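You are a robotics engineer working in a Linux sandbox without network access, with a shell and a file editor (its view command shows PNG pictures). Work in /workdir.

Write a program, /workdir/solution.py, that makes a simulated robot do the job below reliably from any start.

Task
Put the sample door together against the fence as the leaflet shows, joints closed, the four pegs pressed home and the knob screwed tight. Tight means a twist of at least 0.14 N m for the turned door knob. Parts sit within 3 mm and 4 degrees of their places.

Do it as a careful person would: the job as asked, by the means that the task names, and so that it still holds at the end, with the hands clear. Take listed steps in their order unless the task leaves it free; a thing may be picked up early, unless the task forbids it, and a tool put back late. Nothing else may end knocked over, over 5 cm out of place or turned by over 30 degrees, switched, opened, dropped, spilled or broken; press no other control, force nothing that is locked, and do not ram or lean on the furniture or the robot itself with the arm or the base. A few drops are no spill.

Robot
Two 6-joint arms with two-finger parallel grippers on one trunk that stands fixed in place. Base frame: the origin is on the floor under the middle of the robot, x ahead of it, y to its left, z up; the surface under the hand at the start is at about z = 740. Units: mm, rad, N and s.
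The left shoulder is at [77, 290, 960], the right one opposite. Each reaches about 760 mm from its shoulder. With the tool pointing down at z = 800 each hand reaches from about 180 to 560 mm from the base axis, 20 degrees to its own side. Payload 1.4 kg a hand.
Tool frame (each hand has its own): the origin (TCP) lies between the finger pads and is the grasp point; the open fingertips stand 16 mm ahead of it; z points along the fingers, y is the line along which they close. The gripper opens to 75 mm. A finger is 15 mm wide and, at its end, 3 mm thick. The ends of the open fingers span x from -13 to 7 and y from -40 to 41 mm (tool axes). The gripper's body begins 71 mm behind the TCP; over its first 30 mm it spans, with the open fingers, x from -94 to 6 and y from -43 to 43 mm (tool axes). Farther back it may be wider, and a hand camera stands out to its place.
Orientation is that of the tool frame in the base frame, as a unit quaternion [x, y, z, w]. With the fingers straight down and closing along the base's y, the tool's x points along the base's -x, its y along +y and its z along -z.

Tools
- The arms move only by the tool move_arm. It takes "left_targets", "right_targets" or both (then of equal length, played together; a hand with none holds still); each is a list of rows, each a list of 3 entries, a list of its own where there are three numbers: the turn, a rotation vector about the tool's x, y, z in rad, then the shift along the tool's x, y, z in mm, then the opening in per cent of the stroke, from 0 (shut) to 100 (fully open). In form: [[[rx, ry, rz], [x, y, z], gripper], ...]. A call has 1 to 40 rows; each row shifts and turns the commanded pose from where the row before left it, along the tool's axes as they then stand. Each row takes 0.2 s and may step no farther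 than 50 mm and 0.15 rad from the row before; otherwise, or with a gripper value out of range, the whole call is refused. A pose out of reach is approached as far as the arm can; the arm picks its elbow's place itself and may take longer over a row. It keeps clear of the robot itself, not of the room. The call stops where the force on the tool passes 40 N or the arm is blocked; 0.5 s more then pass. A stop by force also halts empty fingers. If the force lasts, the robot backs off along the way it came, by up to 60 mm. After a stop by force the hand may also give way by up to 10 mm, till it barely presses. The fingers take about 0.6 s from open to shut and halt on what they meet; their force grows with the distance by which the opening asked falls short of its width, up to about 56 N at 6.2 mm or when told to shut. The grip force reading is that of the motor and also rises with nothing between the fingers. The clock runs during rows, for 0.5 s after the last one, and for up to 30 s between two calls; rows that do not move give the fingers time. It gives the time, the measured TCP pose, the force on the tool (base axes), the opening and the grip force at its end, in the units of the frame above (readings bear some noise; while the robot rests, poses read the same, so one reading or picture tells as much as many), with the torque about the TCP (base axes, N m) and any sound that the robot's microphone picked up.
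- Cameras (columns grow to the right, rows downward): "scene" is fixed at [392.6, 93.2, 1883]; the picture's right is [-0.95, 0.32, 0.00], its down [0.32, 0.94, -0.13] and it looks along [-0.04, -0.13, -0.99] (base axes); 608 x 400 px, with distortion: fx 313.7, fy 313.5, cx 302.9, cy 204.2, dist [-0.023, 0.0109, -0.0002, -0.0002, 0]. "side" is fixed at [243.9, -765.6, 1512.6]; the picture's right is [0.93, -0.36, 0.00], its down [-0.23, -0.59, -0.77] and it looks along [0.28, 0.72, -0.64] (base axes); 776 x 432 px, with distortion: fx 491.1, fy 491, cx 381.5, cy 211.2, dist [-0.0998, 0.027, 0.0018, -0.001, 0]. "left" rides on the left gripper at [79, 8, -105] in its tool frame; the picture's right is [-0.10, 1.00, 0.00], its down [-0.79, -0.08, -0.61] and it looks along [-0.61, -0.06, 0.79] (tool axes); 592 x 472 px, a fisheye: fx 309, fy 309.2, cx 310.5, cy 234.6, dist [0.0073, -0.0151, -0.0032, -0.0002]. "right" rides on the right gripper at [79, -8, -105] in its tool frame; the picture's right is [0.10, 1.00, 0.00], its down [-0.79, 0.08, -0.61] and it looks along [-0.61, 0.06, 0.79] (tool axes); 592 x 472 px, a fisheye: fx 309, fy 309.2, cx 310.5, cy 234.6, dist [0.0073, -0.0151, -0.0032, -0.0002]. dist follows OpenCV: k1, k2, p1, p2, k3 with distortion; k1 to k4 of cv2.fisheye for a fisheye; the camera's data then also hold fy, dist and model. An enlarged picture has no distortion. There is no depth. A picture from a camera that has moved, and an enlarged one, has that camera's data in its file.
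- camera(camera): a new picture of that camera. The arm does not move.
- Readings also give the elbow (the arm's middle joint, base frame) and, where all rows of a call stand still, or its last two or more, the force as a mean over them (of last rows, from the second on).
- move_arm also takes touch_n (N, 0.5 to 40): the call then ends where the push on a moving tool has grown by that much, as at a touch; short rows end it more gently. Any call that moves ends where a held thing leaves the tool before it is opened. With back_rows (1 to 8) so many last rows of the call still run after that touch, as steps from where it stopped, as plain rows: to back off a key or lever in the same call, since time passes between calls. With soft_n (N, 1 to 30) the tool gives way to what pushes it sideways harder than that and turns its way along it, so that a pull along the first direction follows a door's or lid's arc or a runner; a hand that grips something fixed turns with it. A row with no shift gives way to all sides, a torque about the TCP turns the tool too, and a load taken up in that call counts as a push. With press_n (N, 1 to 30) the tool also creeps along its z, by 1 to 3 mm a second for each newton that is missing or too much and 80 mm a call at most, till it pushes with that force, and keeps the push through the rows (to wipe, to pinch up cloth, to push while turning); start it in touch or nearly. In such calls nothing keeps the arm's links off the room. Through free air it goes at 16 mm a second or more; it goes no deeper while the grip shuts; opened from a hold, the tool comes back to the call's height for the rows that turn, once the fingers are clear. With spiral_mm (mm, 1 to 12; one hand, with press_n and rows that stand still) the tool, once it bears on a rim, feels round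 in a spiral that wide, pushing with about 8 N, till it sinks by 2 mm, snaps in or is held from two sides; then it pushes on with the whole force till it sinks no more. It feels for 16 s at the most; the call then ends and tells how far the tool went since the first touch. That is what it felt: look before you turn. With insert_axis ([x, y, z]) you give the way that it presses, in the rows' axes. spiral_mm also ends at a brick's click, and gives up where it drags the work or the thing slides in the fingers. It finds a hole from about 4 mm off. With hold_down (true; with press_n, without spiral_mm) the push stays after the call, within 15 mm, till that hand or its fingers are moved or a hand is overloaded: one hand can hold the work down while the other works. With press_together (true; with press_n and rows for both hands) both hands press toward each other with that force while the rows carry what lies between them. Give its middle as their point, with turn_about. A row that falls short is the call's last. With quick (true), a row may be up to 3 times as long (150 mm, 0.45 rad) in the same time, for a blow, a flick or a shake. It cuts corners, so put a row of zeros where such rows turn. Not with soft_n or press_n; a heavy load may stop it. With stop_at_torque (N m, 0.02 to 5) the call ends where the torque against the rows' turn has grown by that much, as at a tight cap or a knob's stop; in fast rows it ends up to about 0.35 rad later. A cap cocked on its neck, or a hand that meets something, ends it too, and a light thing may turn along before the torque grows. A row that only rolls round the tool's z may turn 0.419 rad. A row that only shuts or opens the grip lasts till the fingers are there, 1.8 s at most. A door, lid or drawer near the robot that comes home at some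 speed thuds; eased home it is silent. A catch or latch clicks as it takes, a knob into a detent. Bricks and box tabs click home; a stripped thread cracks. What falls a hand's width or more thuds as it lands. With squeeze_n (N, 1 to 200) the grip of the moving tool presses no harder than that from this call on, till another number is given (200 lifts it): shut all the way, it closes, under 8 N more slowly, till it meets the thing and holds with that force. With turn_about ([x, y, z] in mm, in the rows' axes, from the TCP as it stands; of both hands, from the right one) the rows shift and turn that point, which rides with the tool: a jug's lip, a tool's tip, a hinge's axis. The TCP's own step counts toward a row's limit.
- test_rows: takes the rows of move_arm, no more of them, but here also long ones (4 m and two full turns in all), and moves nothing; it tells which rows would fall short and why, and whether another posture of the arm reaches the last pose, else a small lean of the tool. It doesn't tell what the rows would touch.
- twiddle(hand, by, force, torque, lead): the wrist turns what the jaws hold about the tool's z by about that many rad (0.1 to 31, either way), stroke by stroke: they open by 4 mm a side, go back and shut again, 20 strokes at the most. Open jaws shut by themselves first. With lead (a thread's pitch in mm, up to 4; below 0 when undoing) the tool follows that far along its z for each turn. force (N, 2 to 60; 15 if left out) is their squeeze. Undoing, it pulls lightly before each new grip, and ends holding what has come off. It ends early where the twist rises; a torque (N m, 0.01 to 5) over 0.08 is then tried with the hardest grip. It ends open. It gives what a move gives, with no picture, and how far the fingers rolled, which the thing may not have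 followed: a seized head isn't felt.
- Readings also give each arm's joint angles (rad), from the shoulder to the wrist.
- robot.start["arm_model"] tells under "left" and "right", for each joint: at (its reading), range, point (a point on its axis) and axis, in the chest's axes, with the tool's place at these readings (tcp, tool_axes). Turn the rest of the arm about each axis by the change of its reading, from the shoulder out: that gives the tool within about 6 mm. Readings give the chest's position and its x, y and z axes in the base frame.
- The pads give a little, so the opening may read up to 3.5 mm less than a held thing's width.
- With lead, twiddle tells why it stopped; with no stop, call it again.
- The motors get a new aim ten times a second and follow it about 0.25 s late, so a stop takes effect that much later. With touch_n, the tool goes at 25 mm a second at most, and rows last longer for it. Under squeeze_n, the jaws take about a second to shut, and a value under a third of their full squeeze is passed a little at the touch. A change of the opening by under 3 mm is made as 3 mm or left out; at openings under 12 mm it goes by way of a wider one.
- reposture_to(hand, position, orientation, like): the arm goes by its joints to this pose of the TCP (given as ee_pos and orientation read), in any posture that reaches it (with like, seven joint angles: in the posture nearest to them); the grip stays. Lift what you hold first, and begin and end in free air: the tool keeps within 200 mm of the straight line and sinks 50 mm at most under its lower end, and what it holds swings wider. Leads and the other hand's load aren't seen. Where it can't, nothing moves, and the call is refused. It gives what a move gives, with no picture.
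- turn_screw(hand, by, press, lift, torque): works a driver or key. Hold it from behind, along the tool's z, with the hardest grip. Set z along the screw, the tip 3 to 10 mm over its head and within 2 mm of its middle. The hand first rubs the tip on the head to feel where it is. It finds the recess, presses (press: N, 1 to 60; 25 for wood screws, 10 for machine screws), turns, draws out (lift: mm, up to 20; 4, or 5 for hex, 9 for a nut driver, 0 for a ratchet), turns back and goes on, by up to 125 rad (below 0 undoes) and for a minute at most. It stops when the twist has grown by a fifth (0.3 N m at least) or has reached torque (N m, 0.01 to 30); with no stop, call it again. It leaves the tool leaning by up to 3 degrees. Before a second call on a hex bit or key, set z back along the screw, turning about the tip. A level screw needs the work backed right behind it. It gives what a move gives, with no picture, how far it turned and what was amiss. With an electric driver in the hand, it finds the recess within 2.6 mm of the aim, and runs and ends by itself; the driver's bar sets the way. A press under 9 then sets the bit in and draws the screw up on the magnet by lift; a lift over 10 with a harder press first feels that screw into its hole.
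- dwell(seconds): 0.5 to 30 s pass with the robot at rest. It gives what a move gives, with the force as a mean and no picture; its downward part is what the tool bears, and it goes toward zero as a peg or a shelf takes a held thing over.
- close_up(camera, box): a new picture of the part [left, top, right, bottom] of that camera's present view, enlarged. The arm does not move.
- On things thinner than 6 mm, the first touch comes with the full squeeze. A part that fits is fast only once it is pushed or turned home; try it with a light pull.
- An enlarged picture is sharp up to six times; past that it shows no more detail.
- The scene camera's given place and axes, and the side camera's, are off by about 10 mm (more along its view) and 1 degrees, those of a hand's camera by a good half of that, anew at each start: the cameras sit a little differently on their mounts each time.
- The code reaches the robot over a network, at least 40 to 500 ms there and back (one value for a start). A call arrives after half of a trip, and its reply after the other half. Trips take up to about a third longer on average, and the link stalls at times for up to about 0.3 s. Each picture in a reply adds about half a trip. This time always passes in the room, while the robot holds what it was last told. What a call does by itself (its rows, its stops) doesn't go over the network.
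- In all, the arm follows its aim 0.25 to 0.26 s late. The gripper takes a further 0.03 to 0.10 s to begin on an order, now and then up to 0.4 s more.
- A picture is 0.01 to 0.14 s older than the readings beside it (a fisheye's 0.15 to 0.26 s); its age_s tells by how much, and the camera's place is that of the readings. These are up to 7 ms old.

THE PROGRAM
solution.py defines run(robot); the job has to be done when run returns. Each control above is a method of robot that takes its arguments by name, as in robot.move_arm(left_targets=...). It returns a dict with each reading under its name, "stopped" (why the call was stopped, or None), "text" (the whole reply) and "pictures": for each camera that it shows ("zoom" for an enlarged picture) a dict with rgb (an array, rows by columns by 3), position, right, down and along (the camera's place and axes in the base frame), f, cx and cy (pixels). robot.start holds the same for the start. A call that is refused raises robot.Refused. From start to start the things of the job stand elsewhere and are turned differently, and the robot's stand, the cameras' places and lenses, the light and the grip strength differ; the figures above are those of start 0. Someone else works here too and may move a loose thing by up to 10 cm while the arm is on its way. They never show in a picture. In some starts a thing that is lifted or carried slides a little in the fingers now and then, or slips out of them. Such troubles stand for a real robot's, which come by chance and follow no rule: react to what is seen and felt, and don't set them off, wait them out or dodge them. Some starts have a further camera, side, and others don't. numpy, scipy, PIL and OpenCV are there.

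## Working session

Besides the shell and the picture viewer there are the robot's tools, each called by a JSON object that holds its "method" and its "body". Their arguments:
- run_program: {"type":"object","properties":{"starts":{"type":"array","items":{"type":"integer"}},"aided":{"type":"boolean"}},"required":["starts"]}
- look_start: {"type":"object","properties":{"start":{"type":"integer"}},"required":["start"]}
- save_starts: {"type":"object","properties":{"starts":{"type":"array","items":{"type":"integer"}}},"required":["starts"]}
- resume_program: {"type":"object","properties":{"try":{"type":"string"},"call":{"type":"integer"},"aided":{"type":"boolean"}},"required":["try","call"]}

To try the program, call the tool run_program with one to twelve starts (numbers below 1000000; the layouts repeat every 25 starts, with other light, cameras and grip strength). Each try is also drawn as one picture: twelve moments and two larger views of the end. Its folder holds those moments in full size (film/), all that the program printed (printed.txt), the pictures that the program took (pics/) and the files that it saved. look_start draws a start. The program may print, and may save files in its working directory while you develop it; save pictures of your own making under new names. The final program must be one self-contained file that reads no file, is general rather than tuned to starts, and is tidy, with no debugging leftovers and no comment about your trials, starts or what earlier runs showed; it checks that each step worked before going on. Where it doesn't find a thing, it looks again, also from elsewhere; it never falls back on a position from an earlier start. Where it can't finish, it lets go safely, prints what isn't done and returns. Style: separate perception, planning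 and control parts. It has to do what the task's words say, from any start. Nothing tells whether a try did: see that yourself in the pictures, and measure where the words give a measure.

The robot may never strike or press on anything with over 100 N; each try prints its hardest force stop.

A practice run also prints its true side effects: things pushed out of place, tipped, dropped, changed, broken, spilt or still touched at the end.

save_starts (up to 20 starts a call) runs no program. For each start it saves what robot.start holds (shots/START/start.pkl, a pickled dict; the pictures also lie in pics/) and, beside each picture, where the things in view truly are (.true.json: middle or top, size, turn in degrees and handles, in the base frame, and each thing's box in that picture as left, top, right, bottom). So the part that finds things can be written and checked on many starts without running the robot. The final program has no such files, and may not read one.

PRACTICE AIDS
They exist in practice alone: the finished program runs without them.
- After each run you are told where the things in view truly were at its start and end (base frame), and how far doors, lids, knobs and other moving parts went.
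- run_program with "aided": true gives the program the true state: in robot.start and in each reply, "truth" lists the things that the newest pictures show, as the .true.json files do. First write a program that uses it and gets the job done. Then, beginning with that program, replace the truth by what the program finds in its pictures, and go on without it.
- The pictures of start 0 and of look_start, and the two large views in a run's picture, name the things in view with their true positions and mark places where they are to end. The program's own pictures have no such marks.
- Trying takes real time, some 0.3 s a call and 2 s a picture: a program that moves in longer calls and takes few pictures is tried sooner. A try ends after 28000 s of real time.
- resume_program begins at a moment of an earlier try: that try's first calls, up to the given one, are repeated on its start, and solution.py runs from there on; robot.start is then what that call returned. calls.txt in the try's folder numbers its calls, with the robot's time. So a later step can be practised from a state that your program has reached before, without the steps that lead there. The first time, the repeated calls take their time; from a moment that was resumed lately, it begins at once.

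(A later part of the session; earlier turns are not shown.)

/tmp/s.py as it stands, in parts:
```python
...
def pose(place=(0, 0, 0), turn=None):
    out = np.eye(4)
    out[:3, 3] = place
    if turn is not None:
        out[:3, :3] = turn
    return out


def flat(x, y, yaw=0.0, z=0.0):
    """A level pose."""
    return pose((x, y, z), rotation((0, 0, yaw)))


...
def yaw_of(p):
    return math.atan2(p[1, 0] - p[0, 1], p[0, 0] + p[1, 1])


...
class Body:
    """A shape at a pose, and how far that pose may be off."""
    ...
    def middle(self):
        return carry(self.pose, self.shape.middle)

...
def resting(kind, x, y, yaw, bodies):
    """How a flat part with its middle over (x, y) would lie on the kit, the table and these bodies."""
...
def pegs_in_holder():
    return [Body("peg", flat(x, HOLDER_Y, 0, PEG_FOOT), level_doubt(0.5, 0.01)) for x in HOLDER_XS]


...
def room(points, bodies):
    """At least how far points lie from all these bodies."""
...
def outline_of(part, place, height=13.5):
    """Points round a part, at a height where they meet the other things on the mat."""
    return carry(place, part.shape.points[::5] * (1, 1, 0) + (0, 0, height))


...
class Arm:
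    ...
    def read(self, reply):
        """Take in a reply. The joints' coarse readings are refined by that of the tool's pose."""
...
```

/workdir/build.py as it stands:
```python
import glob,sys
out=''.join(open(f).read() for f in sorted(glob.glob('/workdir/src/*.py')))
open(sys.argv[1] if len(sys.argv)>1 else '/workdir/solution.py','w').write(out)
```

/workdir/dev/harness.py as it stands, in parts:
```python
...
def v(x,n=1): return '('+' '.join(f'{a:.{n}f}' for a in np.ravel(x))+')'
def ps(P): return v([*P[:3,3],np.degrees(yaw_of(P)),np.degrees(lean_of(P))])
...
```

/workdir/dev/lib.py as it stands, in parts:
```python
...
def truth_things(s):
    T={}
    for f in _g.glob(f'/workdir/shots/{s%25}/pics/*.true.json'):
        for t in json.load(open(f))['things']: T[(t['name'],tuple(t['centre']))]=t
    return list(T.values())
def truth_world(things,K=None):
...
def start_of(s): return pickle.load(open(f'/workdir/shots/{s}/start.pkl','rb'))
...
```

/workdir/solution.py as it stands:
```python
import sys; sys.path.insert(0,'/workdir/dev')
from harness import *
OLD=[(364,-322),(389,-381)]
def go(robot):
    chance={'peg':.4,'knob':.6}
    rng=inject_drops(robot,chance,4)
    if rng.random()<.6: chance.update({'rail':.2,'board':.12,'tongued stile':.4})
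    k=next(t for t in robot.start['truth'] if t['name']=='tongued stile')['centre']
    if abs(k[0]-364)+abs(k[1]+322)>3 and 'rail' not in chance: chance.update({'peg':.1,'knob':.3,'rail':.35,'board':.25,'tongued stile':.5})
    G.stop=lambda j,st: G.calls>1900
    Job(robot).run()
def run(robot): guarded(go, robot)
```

```bash
cd /workdir; python3 build.py /tmp/s.py; cat > dev/lint.py <<'E'
import ast,sys,re,collections,builtins
src=open(sys.argv[1]).read(); t=ast.parse(src)
used=collections.Counter()
for n in ast.walk(t):
    if isinstance(n,ast.Name) and isinstance(n.ctx,ast.Load): used[n.id]+=1
    if isinstance(n,ast.Attribute) and isinstance(n.ctx,ast.Load): used['.'+n.attr]+=1
top=[]
for n in t.body:
    if isinstance(n,(ast.FunctionDef,ast.ClassDef)): top.append(n.name)
    if isinstance(n,ast.Assign): top+=[x.id for tg in n.targets for x in ast.walk(tg) if isinstance(x,ast.Name)]
    if isinstance(n,(ast.Import,ast.ImportFrom)): top+=[a.asname or a.name for a in n.names]
print('unused top',[x for x in top if not used[x]]); print('dups',[k for k,v in collections.Counter(top).items() if v>1])
for c in [n for n in t.body if isinstance(n,ast.ClassDef)]:
    for m in c.body:
        if isinstance(m,ast.FunctionDef) and not m.name.startswith('__') and not used['.'+m.name]: print('unused method',c.name,m.name)
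    for a in {x.attr for x in ast.walk(c) if isinstance(x,ast.Attribute) and isinstance(x.ctx,ast.Store)}:
        if not used['.'+a]: print('unused attr',c.name,a)
for f in [n for n in ast.walk(t) if isinstance(n,ast.FunctionDef)]:
    loads={x.id for x in ast.walk(f) if isinstance(x,ast.Name) and isinstance(x.ctx,ast.Load)}
    stores={x.id for x in ast.walk(f) if isinstance(x,ast.Name) and isinstance(x.ctx,ast.Store)}|{a.arg for a in f.args.args}
    u=[s for s in stores-loads if s not in('_','self')]
    if u: print('unused local',f.name,u)
allstores={x.id for x in ast.walk(t) if isinstance(x,ast.Name) and isinstance(x.ctx,ast.Store)}|{a.arg for n in ast.walk(t) if isinstance(n,ast.arguments) for a in n.args+n.kwonlyargs+[z for z in(n.vararg,n.kwarg) if z]}|{n.name for n in ast.walk(t) if isinstance(n,(ast.FunctionDef,ast.ExceptHandler))}
print('undefined',[k for k in used if k[0]!='.' and k not in top and k not in allstores and not hasattr(builtins,k)])
L=src.split('\n'); print(len(L),'lines; >120:',sum(len(l)>120 for l in L),'>130:',sum(len(l)>130 for l in L))
E
python3 dev/lint.py /tmp/s.py
```

```text
unused top []
dups []
undefined []
3176 lines; >120: 45 >130: 1
```

```bash
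cd /workdir; cat dev/plan_test.py; cat > /tmp/lay.py <<'E'
import sys; sys.path.insert(0,'/workdir/dev')
from lib import *
for s in range(25):
    K,B=truth_world(truth_things(s))
    o=[]
    for b in sorted(B[1:],key=lambda b:(b.kind,b.middle[0])):
        if b.kind=='peg' and abs(b.middle[1]+375)<2: continue
        if b.kind=='grooved stile' and abs(b.middle[0]-112)<2 and abs(b.middle[1])<2: continue
        o.append(f"{b.kind[:2]}({b.pose[0,3]:.0f},{b.pose[1,3]:.0f}"+(f",{np.degrees(yaw_of(b.pose)):.0f}°" if b.kind in FLAT_PARTS and abs(yaw_of(b.pose))>.02 else '')+(f",z{b.pose[2,3]:.0f}" if abs(b.pose[2,3])>1 else '')+')')
    print(s,K[:2,3].astype(int),' '.join(o))
E
python3 /tmp/lay.py
```

```text
import sys; sys.path.insert(0,'/workdir/dev')
from harness import *
class R: pass
def sh(p): return 'None' if p is None else f'{p[0].side[0]}{np.degrees(np.arccos(-p[1].tool[2,2])):.0f}'+('' if p[1].opening-p[1].width>15 else f'r{(p[1].opening-p[1].width)/2:.0f}')
for s in map(int,sys.argv[1:]) if len(sys.argv)>1 else range(25):
    r=R(); r.start=start_of(s); j=Job(r); w=j.worker; K,B=truth_world(truth_things(s)); out=''
    D=float(os.environ.get('D',0))
    for a in w.arms: a.calibration=Calibration(a.chain,shifted(K,D,-D*(1 if a.side=='left' else -1),-abs(D)))
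    for b in B[1:]:
        b.doubt=level_doubt(1,1)
        if lean_of(b.pose)>.03:
            o=resting(b.kind,*b.middle[:2],yaw_of(b.pose),B[:1]); b.pose,b.doubt=o.pose,spread(4,3,4,9)
        if b.kind=='grooved stile': b.pose=flat(112,0)
    w.bench.parts=B[1:]; t=time.time()
    def fetch(p,goal,aside=False):
        global out
        for _ in range(4):
            pl=w.planner.fetch(p,goal,aside)
            if pl is None:
                d=w.planner.drag(p,goal) if p.kind in FLAT_PARTS else None
                if d is None: out+='[FAIL]'; return
                out+='D'+sh(w.planner.can_push(p,d[0],0,d[1]))+str(d[0])+'>'; p.pose=d[1]; continue
            out+=sh(pl)
            if pl[2]: return
            a=pl[0]; a.hold=clamped(p.kind,inverse(grip_frame(a,p.kind,p.pose)@pl[1].tool)@(p.pose if p.kind in FLAT_PARTS else grip_frame(a,p.kind,p.pose))); a.opening=pl[1].width
            a.held=p; so=w.planner.parking(a,goal,aside); a.held=None
            if not so: out+='[NOSTOP]'; return
            p.pose,p.doubt=so[2],level_doubt(1,1); out+='S'+v([*p.pose[:2,3],yaw_of(p.pose)*57.3],0)
            if aside: return
        out+='[LOOP]'
    for _ in range(30):
        j.door.note_progress(); st=j.next_step()
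        if st is None: break
        name,m,*a=st; out+=' '
        if m==j.clear: out+='C:'; fetch(a[0],Goal([],usual_grips(a[0].kind)),True)
        elif m==j.lay and not any(q.kind==a[0].kind for q in j.door.loose()): w.bench.parts.append(Body(a[0].kind,a[0].entry,level_doubt(1,1))); out+='?'
        elif m==j.fit_knob and not w.bench.of_kind('knob'): break
        elif m==j.fit_peg and not any(q.kind=='peg' for q in j.door.loose()): w.bench.parts.append(Body('peg',flat(5,-375,0,2),level_doubt(1,1)))
        elif m==j.lay:
            p=j.choose(a[0].kind,a[0].goal); out+=p.kind[0].upper()+':'; fetch(p,a[0].goal); p.pose,p.doubt=a[0].entry,level_doubt(1,1)
        elif m==j.push_home:
            sl,p=a; out+='p'+sh(w.planner.way(p,pushers(p.shape,sl.rear_face),[p.pose@flat(6*sl.rear,0),sl.place]))[:4]; p.pose=sl.place
            if sl is TONGUED:
                j.closed_at=-70; out+=' side'+''.join(sh(w.planner.way(p,pushers(p.shape,(0,q)),[flat(x,0)@flat(0,6*q),flat(x,-3*q)]))[:4] for q in (-1,1) for x in (-110,-97,-70))
            if sl in RAILS: out+=' fr'+sh(w.planner.way(p,shoulder_grips(-sl.rear),[shifted(sl.place,x=-20)]))[:4]
            if sl is BOARDS[3]: out+=' sq'+''.join(sh(w.planner.way(j.door.filled()[q],tenon_grips(q.rear),[q.place]))[:3] for q in RAILS)
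        elif m==j.fit_peg:
            h=a[0](); g=Goal([h,raised(h,-16)],usual_grips('peg')); p=j.choose('peg',g); out+='P:'; fetch(p,g); w.bench.tie(p,a[1],raised(h,-16))
        elif m==j.fit_knob:
            h=j.door.stud(a[0]); g=Goal([raised(h,-8)],round_grips("knob",(TURNING_TILT,))); p=j.choose('knob',g); out+='K:'; fetch(p,g); p.pose=raised(h,-11); w.bench.built_in[p]=p.pose; j.tight=True; out+=" sweep "+v([np.degrees(np.subtract(*w.planner.sweep(a,p.pose,g.grips[0].tool))) for a in w.arms],0)
        else: out+=name; break
    print(s,v(K[:2,3],0),out,'%.0fs'%(time.time()-t),flush=True)
0 [460  20] bo(-112,305) bo(-38,305) bo(36,305) bo(110,305) kn(-41,-338) ra(40,-205) ra(140,-317,-4°) to(-118,-295)
1 [460  20] bo(-165,385,173°,z-8) bo(-38,305) bo(36,305) bo(110,305) kn(-13,-330) ra(40,-205) ra(40,-280) to(-118,-295)
2 [510 -30] bo(-121,261,8°) bo(-38,305) bo(36,305) bo(110,305) kn(-79,-340) ra(40,-205) ra(40,-280) to(-144,-292,176°)
3 [510  20] bo(-127,287,-153°) bo(-34,353) bo(36,305) bo(110,305) kn(-64,-332) ra(40,-205) ra(40,-280) to(-137,-302,-2°)
4 [510  20] bo(-112,305) bo(-38,305) bo(36,305) bo(110,305) kn(-29,-374) ra(40,-205) ra(53,-294,-16°) to(-125,-325,-4°)
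5 [ 460 -130] bo(-148,352,15°) bo(-38,305) bo(28,286,-3°) bo(110,305) kn(-31,-314) ra(40,-205) ra(144,-295,-164°) to(-118,-295)
6 [460 -30] bo(-108,207,-6°) bo(-38,305) bo(36,305) bo(110,305) kn(-38,-334) ra(40,-205) ra(40,-280) to(-118,-295)
7 [510 -80] bo(-142,304,-17°) bo(-38,305) bo(36,305) bo(110,305) kn(-17,-412) ra(40,-205) ra(40,-280) to(-118,-295)
8 [510 -80] bo(-157,14,17°,z-3) bo(-38,305) bo(36,305) bo(110,305) kn(-38,-383) ra(40,-205) ra(40,-280) to(-118,-295)
9 [510 -30] bo(-112,305) bo(-38,305) bo(52,307,-175°) bo(110,305) kn(-53,-351) ra(40,-205) ra(40,-280) to(-118,-295)
10 [510 -30] bo(-112,305) bo(-38,305) bo(36,305) bo(110,305) kn(-42,-413) ra(40,-205) ra(40,-280) to(-123,-351,-2°)
11 [460 -30] bo(-112,305) bo(-38,305) bo(36,305) bo(110,305) kn(-47,-356) ra(40,-205) ra(40,-280) to(-118,-295)
12 [510  70] bo(-112,305) bo(-60,343) bo(36,305) bo(110,305) kn(-27,-337) ra(40,-205) ra(40,-280) to(-155,-353,-169°,z-3)
13 [460  20] bo(-151,398,-30°,z-1) bo(-38,305) bo(36,305) bo(110,305) kn(-50,-384) ra(40,-205) ra(101,-302,18°) to(-138,-338,171°)
14 [510 -30] bo(-135,234,-21°) bo(-38,305) bo(36,305) bo(110,305) kn(-50,-375) ra(40,-205) ra(40,-280) to(-118,-295)
15 [510  20] bo(-179,216,z-17) bo(-38,305) bo(36,305) bo(110,305) kn(-50,-384) ra(40,-205) ra(40,-280) to(-118,-295)
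16 [460 -30] bo(-146,313,25°) bo(-39,396,178°) bo(36,305) bo(110,305) kn(-69,-346) ra(40,-205) ra(69,-285,-168°) to(-138,-328,-180°)
17 [510 -80] bo(-112,305) bo(-38,305) bo(36,305) bo(110,305) kn(-35,-340) ra(40,-205) ra(40,-280) to(-118,-295)
18 [510  20] bo(-120,382,180°) bo(-38,305) bo(36,305) bo(110,305) kn(-43,-384) ra(40,-205) ra(40,-280) to(-118,-295)
19 [510 -30] bo(-112,305) bo(-38,305) bo(36,305) bo(110,305) kn(-50,-375) ra(38,-308,178°) ra(40,-205) to(-146,-384,-12°)
20 [460 -30] bo(-112,305) bo(-38,305) bo(36,305) bo(110,305) kn(-46,-391) ra(40,-205) ra(40,-280) to(-118,-295)
21 [510 -80] bo(-112,305) bo(-38,305) bo(36,305) bo(110,305) kn(-50,-375) ra(40,-205) ra(40,-280) to(-118,-295)
22 [510  20] bo(-140,249,-151°) bo(-38,305) bo(36,305) bo(110,305) kn(-50,-375) ra(40,-205) ra(43,-313,5°) to(-118,-295)
23 [460  70] bo(-146,363,-37°) bo(-38,305) bo(36,305) bo(97,262,2°) kn(-34,-410) ra(40,-205) ra(106,-298,-5°) to(-118,-295)
24 [510 -80] bo(-131,385,179°) bo(-68,338,-2°) bo(36,305) bo(110,305) kn(-57,-395) ra(40,-205) ra(40,-280) to(-118,-295)
```

```bash
cd /workdir; python3 - <<'E'
s=open('dev/plan_test.py').read()
s=s.replace("for s in map(int,sys.argv[1:]) if len(sys.argv)>1 else range(25):","""def layout(seed):
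    rng=np.random.default_rng(seed); K=flat(rng.choice([460,510]),rng.choice([-130,-80,-30,20,70]),0,757)
    B=[Body('kit',np.eye(4)),Body('grooved stile',flat(112,0))]+pegs_in_holder()
    L=[Body('board',flat(x,305)) for x in (-112,-38,36,110)]+[Body('knob',flat(-50,-375)),Body('rail',flat(40,-205)),Body('rail',flat(40,-280)),Body('tongued stile',flat(-118,-295))]
    for i in rng.permutation(len(L)):
        p=L[i]; p0=p.pose
        for _ in range(6 if p.kind=='knob' else 4):
            d,a=rng.uniform(10,50 if p.kind=='knob' else 115),rng.uniform(0,6.283)
            P=flat(p0[0,3]+d*np.cos(a),p0[1,3]+d*np.sin(a),rng.uniform(-.7,.7)*rng.uniform(0,1)+np.pi*(rng.random()<.4))
            if room(outline_of(p,P,10),B+[q for q in L if q is not p])>(13 if p.kind=='knob' else 9) and P[0,3]>-185 and P[0,3]<147 and abs(P[1,3])<(412 if p.kind=='knob' else 430):
                p.pose=P if p.kind=='knob' else resting(p.kind,*P[:2,3],yaw_of(P),B[:1]).pose; break
    return K,B+L
for s in map(int,sys.argv[1:]):""").replace("start_of(s)","start_of(s%25)").replace("truth_world(truth_things(s)); out=''","layout(s); out=''; lay=' '.join(b.kind[:2]+ps(b.pose) for b in B[6:])")
s=s.replace("    print(s,v(K[:2,3],0),out,","    print(s,v(K[:2,3],0),out,lay if '[' in out or 'sweep' not in out else '',")
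open('dev/plan_random.py','w').write(s)
E
(OMP_NUM_THREADS=1 OPENBLAS_NUM_THREADS=1 python3 dev/plan_random.py $(seq 1000 1059) > /tmp/pr1.txt 2>&1 &) ; (OMP_NUM_THREADS=1 OPENBLAS_NUM_THREADS=1 python3 dev/plan_random.py $(seq 1060 1119) > /tmp/pr2.txt 2>&1 &); sleep 120; cat /tmp/pr1.txt /tmp/pr2.txt | cut -c1-420
```

```text
1000 (460 -30)  C:r0S(-120 -270 0) C:r0S(-120 -240 0) C:r0S(-120 -240 0) C:r0S(-120 -240 0) C:r0S(-120 -240 0) C:r0S(-120 -240 0) C:r0S(-120 -240 0) C:r0S(-120 -240 0) C:r0S(-120 -240 0) C:r0S(-120 -240 0) C:r0S(-120 -240 0) C:r0S(-120 -240 0) C:r0S(-120 -240 0) C:r0S(-120 -240 0) C:r0S(-120 -240 0) C:r0S(-120 -240 0) C:r0S(-120 -240 0) C:r0S(-120 -240 0) C:r0S(-120 -240 0) C:r0S(-120 -240 0) C:r0S(-120 -240 0) C:r0S
1060 (460 70)  R:r10S(-60 -120 -90)l20 pl16r frr20 R:r20S(-40 -30 180)l10 pl16r frl20 B:l0 pl10r B:l0 pl5r0 B:l0 pl5r0 B:l0 pl5r0 sqr20l20 T:r10S(-120 -270 0)r10 pr0r0 sidel10rl10rr10rl10rl10rl10r P:r35 P:r11S(-40 -150 0)l20 P:r11 P:r20S(-120 -30 0)l0 K:r11 sweep (220 220)  17s
1061 (510 20)  C:r0S(-120 -180 0) C:r0S(-120 -180 0) C:r0S(-120 -180 0) C:r0S(-120 -180 0) C:r0S(-120 -180 0) C:r0S(-120 -180 0) C:r0S(-120 -180 0) C:r0S(-120 -180 0) C:r0S(-120 -180 0) C:r0S(-120 -180 0) C:r0S(-120 -180 0) C:r0S(-120 -180 0) C:r0S(-120 -180 0) C:r0S(-120 -180 0) C:r0S(-120 -180 0) C:r0S(-120 -180 0) C:r0S(-120 -180 0) C:r0S(-120 -180 0) C:r0S(-120 -180 0) C:r0S(-120 -180 0) C:r0S(-120 -180 0) C:r0S(
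1062 (510 20)  R:r20S(-60 -240 -90)r10 pr28r frr30 R:r30S(-80 30 90)l10 pl28r frl30 B:l10 pl32r B:l0 pl25r B:l0 pl25r B:Dl40r0(1, 0)>l0 pl25r sqr27l27 T:r10 pl25r sider10rr10rr20rl10rl10rl20r P:r35 P:r20S(-120 -90 0)l35 P:r28 P:r28 K:r11 sweep (220 220)  13s
```

```bash
cd /workdir; for f in src/*.py; do awk -v f=$f 'length($0)>120 {print f":"NR":"$0}' $f; done
```

```text
src/30_vision.py:370:                rows[own, 6 * slot:6 * slot + 6] = np.einsum("ni,nij->nj", gain[own], motion(points[own], body.pose[:3, 3]))
src/30_vision.py:389:        self.shares = {body: met[edges.owner == bodies.index(body)].sum() / max(self.counts[body], 1) for body in wanted}
src/35_search.py:41:    leans = [(a, b, 0) for a in rolls for b in pitches] if len(xs) > len(ys) else [(b, a, 0) for a in rolls for b in pitches]
src/35_search.py:137:    """A view of the kit from a fixed camera, found from a guess of the kit's pose in the base frame; None if it isn't there."""
src/35_search.py:141:    chart = sum(weight * plan_view([rough], [], material, 0, 5) for material, weight in ((FELT, 1), (PINE, 0.5), (CEDAR, 0.5)))
src/35_search.py:160:    step = best_step(view, points[chosen], maps, (beyond[chosen] > 0).astype(int), view.pose[:3, 3], view.covariance, -1)
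src/35_search.py:254:    """The joined parts as one body: where they were, unless both edges and colour show them better at a place near by."""
src/38_bench.py:134:        known, self.parts, unsure = self.parts or [Body("grooved stile", flat(FENCE_X - 19, 0), level_doubt(2, 1))], [], []
src/38_bench.py:171:            arm.mount = fit_mount(picture, arm.stated_mount, np.diag(spread(6, 0.4) ** 2), arm.opening, rough.felt)[0].pose
src/40_planning.py:72:                 size[:2].min(), (offset / 45) ** 2 + 2 * (tilt - 0.1) ** 2 + (height - 3 + FINGER_ROOM - room) / 3, room)
src/40_planning.py:77:    """Shallow and narrow grips for a flat part that is hemmed in, rolled with it if it leans. A rail has its tenons too."""
src/40_planning.py:79:    grips = [Grip(grip.tool, grip.width, grip.cost + 10 - room / 2, room) for end in both(1) for grip in tenon_grips(end)
src/40_planning.py:90:                    grips.append(Grip(centred, np.ptp(section[:, 1]), grip.cost + 2 * lean_of(tipped) * (1 - share), room))
src/40_planning.py:168:            touching = depth_in(part, fingers + (away - step * np.arange(count))[:, None, None] * outward).max(axis=1) > 0
src/40_planning.py:253:    tools = np.array([grip_frame(arm, kind, place) for place in places]) @ np.array([grip.tool for grip in grips])[:, None]
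src/40_planning.py:256:    margins = arm.calibration.margins(np.array([tools, high]).reshape(-1, 4, 4)).reshape(2, *tools.shape[:2]).min(axis=0)
src/40_planning.py:269:        """The arm and grip that serve best at all these poses of a part, with room for the fingers; None if none does."""
src/40_planning.py:302:            at_ends = strain(arm, part.kind, grips, ends).max(axis=1) if ends else np.array([grip.cost for grip in grips])
src/40_planning.py:328:        total += [sum(np.linalg.norm(gap(place, end)[:3]) for end in (part.pose, *goal.places[:1])) / 600 for place in places]
src/40_planning.py:348:        """How to pick a part up: the arm, the grip and whether that grip serves at the goal; None if it can't be done."""
src/40_planning.py:351:            ways = (self.way(part, fallen_grips(part, *case), [part.pose]) for case in ((np.eye(4),), (lying,), (lying, True)))
src/40_planning.py:364:        """Where to push a flat part that is out of reach or hemmed in: the face to push by and the place; None if nowhere."""
src/40_planning.py:366:        least, bounds = np.clip(room(start, bodies) - 1, -1, 6), np.maximum(KIT_HALF, np.abs(start[:, :2]).max(axis=0) + 10)
src/40_planning.py:374:                    easy = self.way(part, flat_grips(part.kind, tilts=(0, 10, 20, 30)), [shifted(place, x=20), *goal.places])
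src/40_planning.py:385:        """The push that brings the frame best in line with the stops and meets nothing: the face, where on it and the step.
src/40_planning.py:465:        return {slot: part for slot in SLOTS for part, place in self.bench.built_in.items() if np.all(place == slot.place)}
src/40_planning.py:500:        found = [part for part in self.loose() if leaning(part) or depth_in(LANE, carry(part.pose, part.shape.points)).max() > 0]
src/40_planning.py:527:            return shifted(slot.place, y=self.middle_line(slot) if part.pose[0, 3] < slot.mouth + 12 else part.pose[1, 3])
src/50_arm.py:82:            step = np.linalg.solve(slopes @ np.swapaxes(slopes, -1, -2) + 4 * np.eye(6), slopes @ error[..., None])[..., 0]
src/50_arm.py:95:        return np.nan_to_num(np.minimum(np.minimum(joints - self.low, self.high - joints).min(axis=-1), clear), nan=-1.0)
src/50_arm.py:300:        """By how much the joints have to be led so that a point of the tool pushes with a force (and a torque, N mm)."""
src/50_arm.py:349:        self.send([joints + self.lag.lead(joints, direction) + (0 if force is None else self.leaning(joints, force, point))
src/50_arm.py:359:        """Go to a pose with the hand's height and lean kept even: straight with a load, else as the joints like best."""
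src/50_arm.py:361:        count = int(1.3 * max(np.linalg.norm(gap(start, target)[:3]), 300 * np.abs(goal - self.joints).max()) / pace) + 3
src/50_arm.py:443:        """Turns an error into shares of the tolerance. Before a dip, what counts sideways is where the dip would end."""
src/60_skills.py:42:        """Lift a held part a little. A peg that sits tight in its holder is pulled; anything else that sticks is left."""
src/60_skills.py:78:        tools = np.array([pointing(x - 15 * step, arm.sign * (y + 10 * step), z, arm.sign * yaw, tilt + 0.05 * abs(step))
src/60_skills.py:224:        """Open the fingers on a part that rests at a place, or else level where the hand has it, and see where it is."""
src/60_skills.py:244:        """Set the fingers off a face of a flat part. Gives the arm, and its tool's pose in the part's frame at the touch."""
src/60_skills.py:275:        """Push a stile up to the tips of both tenons and over them, looking after each step. Tells if it went on well."""
src/60_skills.py:287:        """Slide a flat part over the mat to its aim, with the fingers against a face, and press it there with a force."""
src/70_job.py:50:            return f"pressing peg {number + 1} home", self.fit_peg, holes[number], filled[HOLES[number][0]], self.door.hole(*HOLES[number])
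src/70_job.py:126:                self.bench.tie(filled[held], filled[GROOVED], filled[GROOVED].pose @ inverse(GROOVED.place) @ held.place)
src/70_job.py:129:        """Line the tongued stile up and push it over the tenons. If one end hangs back, that end is pushed level first."""
src/70_job.py:180:        """Push the end that lags past the other. If only the other is in, that goes over to its stop first, to make room."""
```

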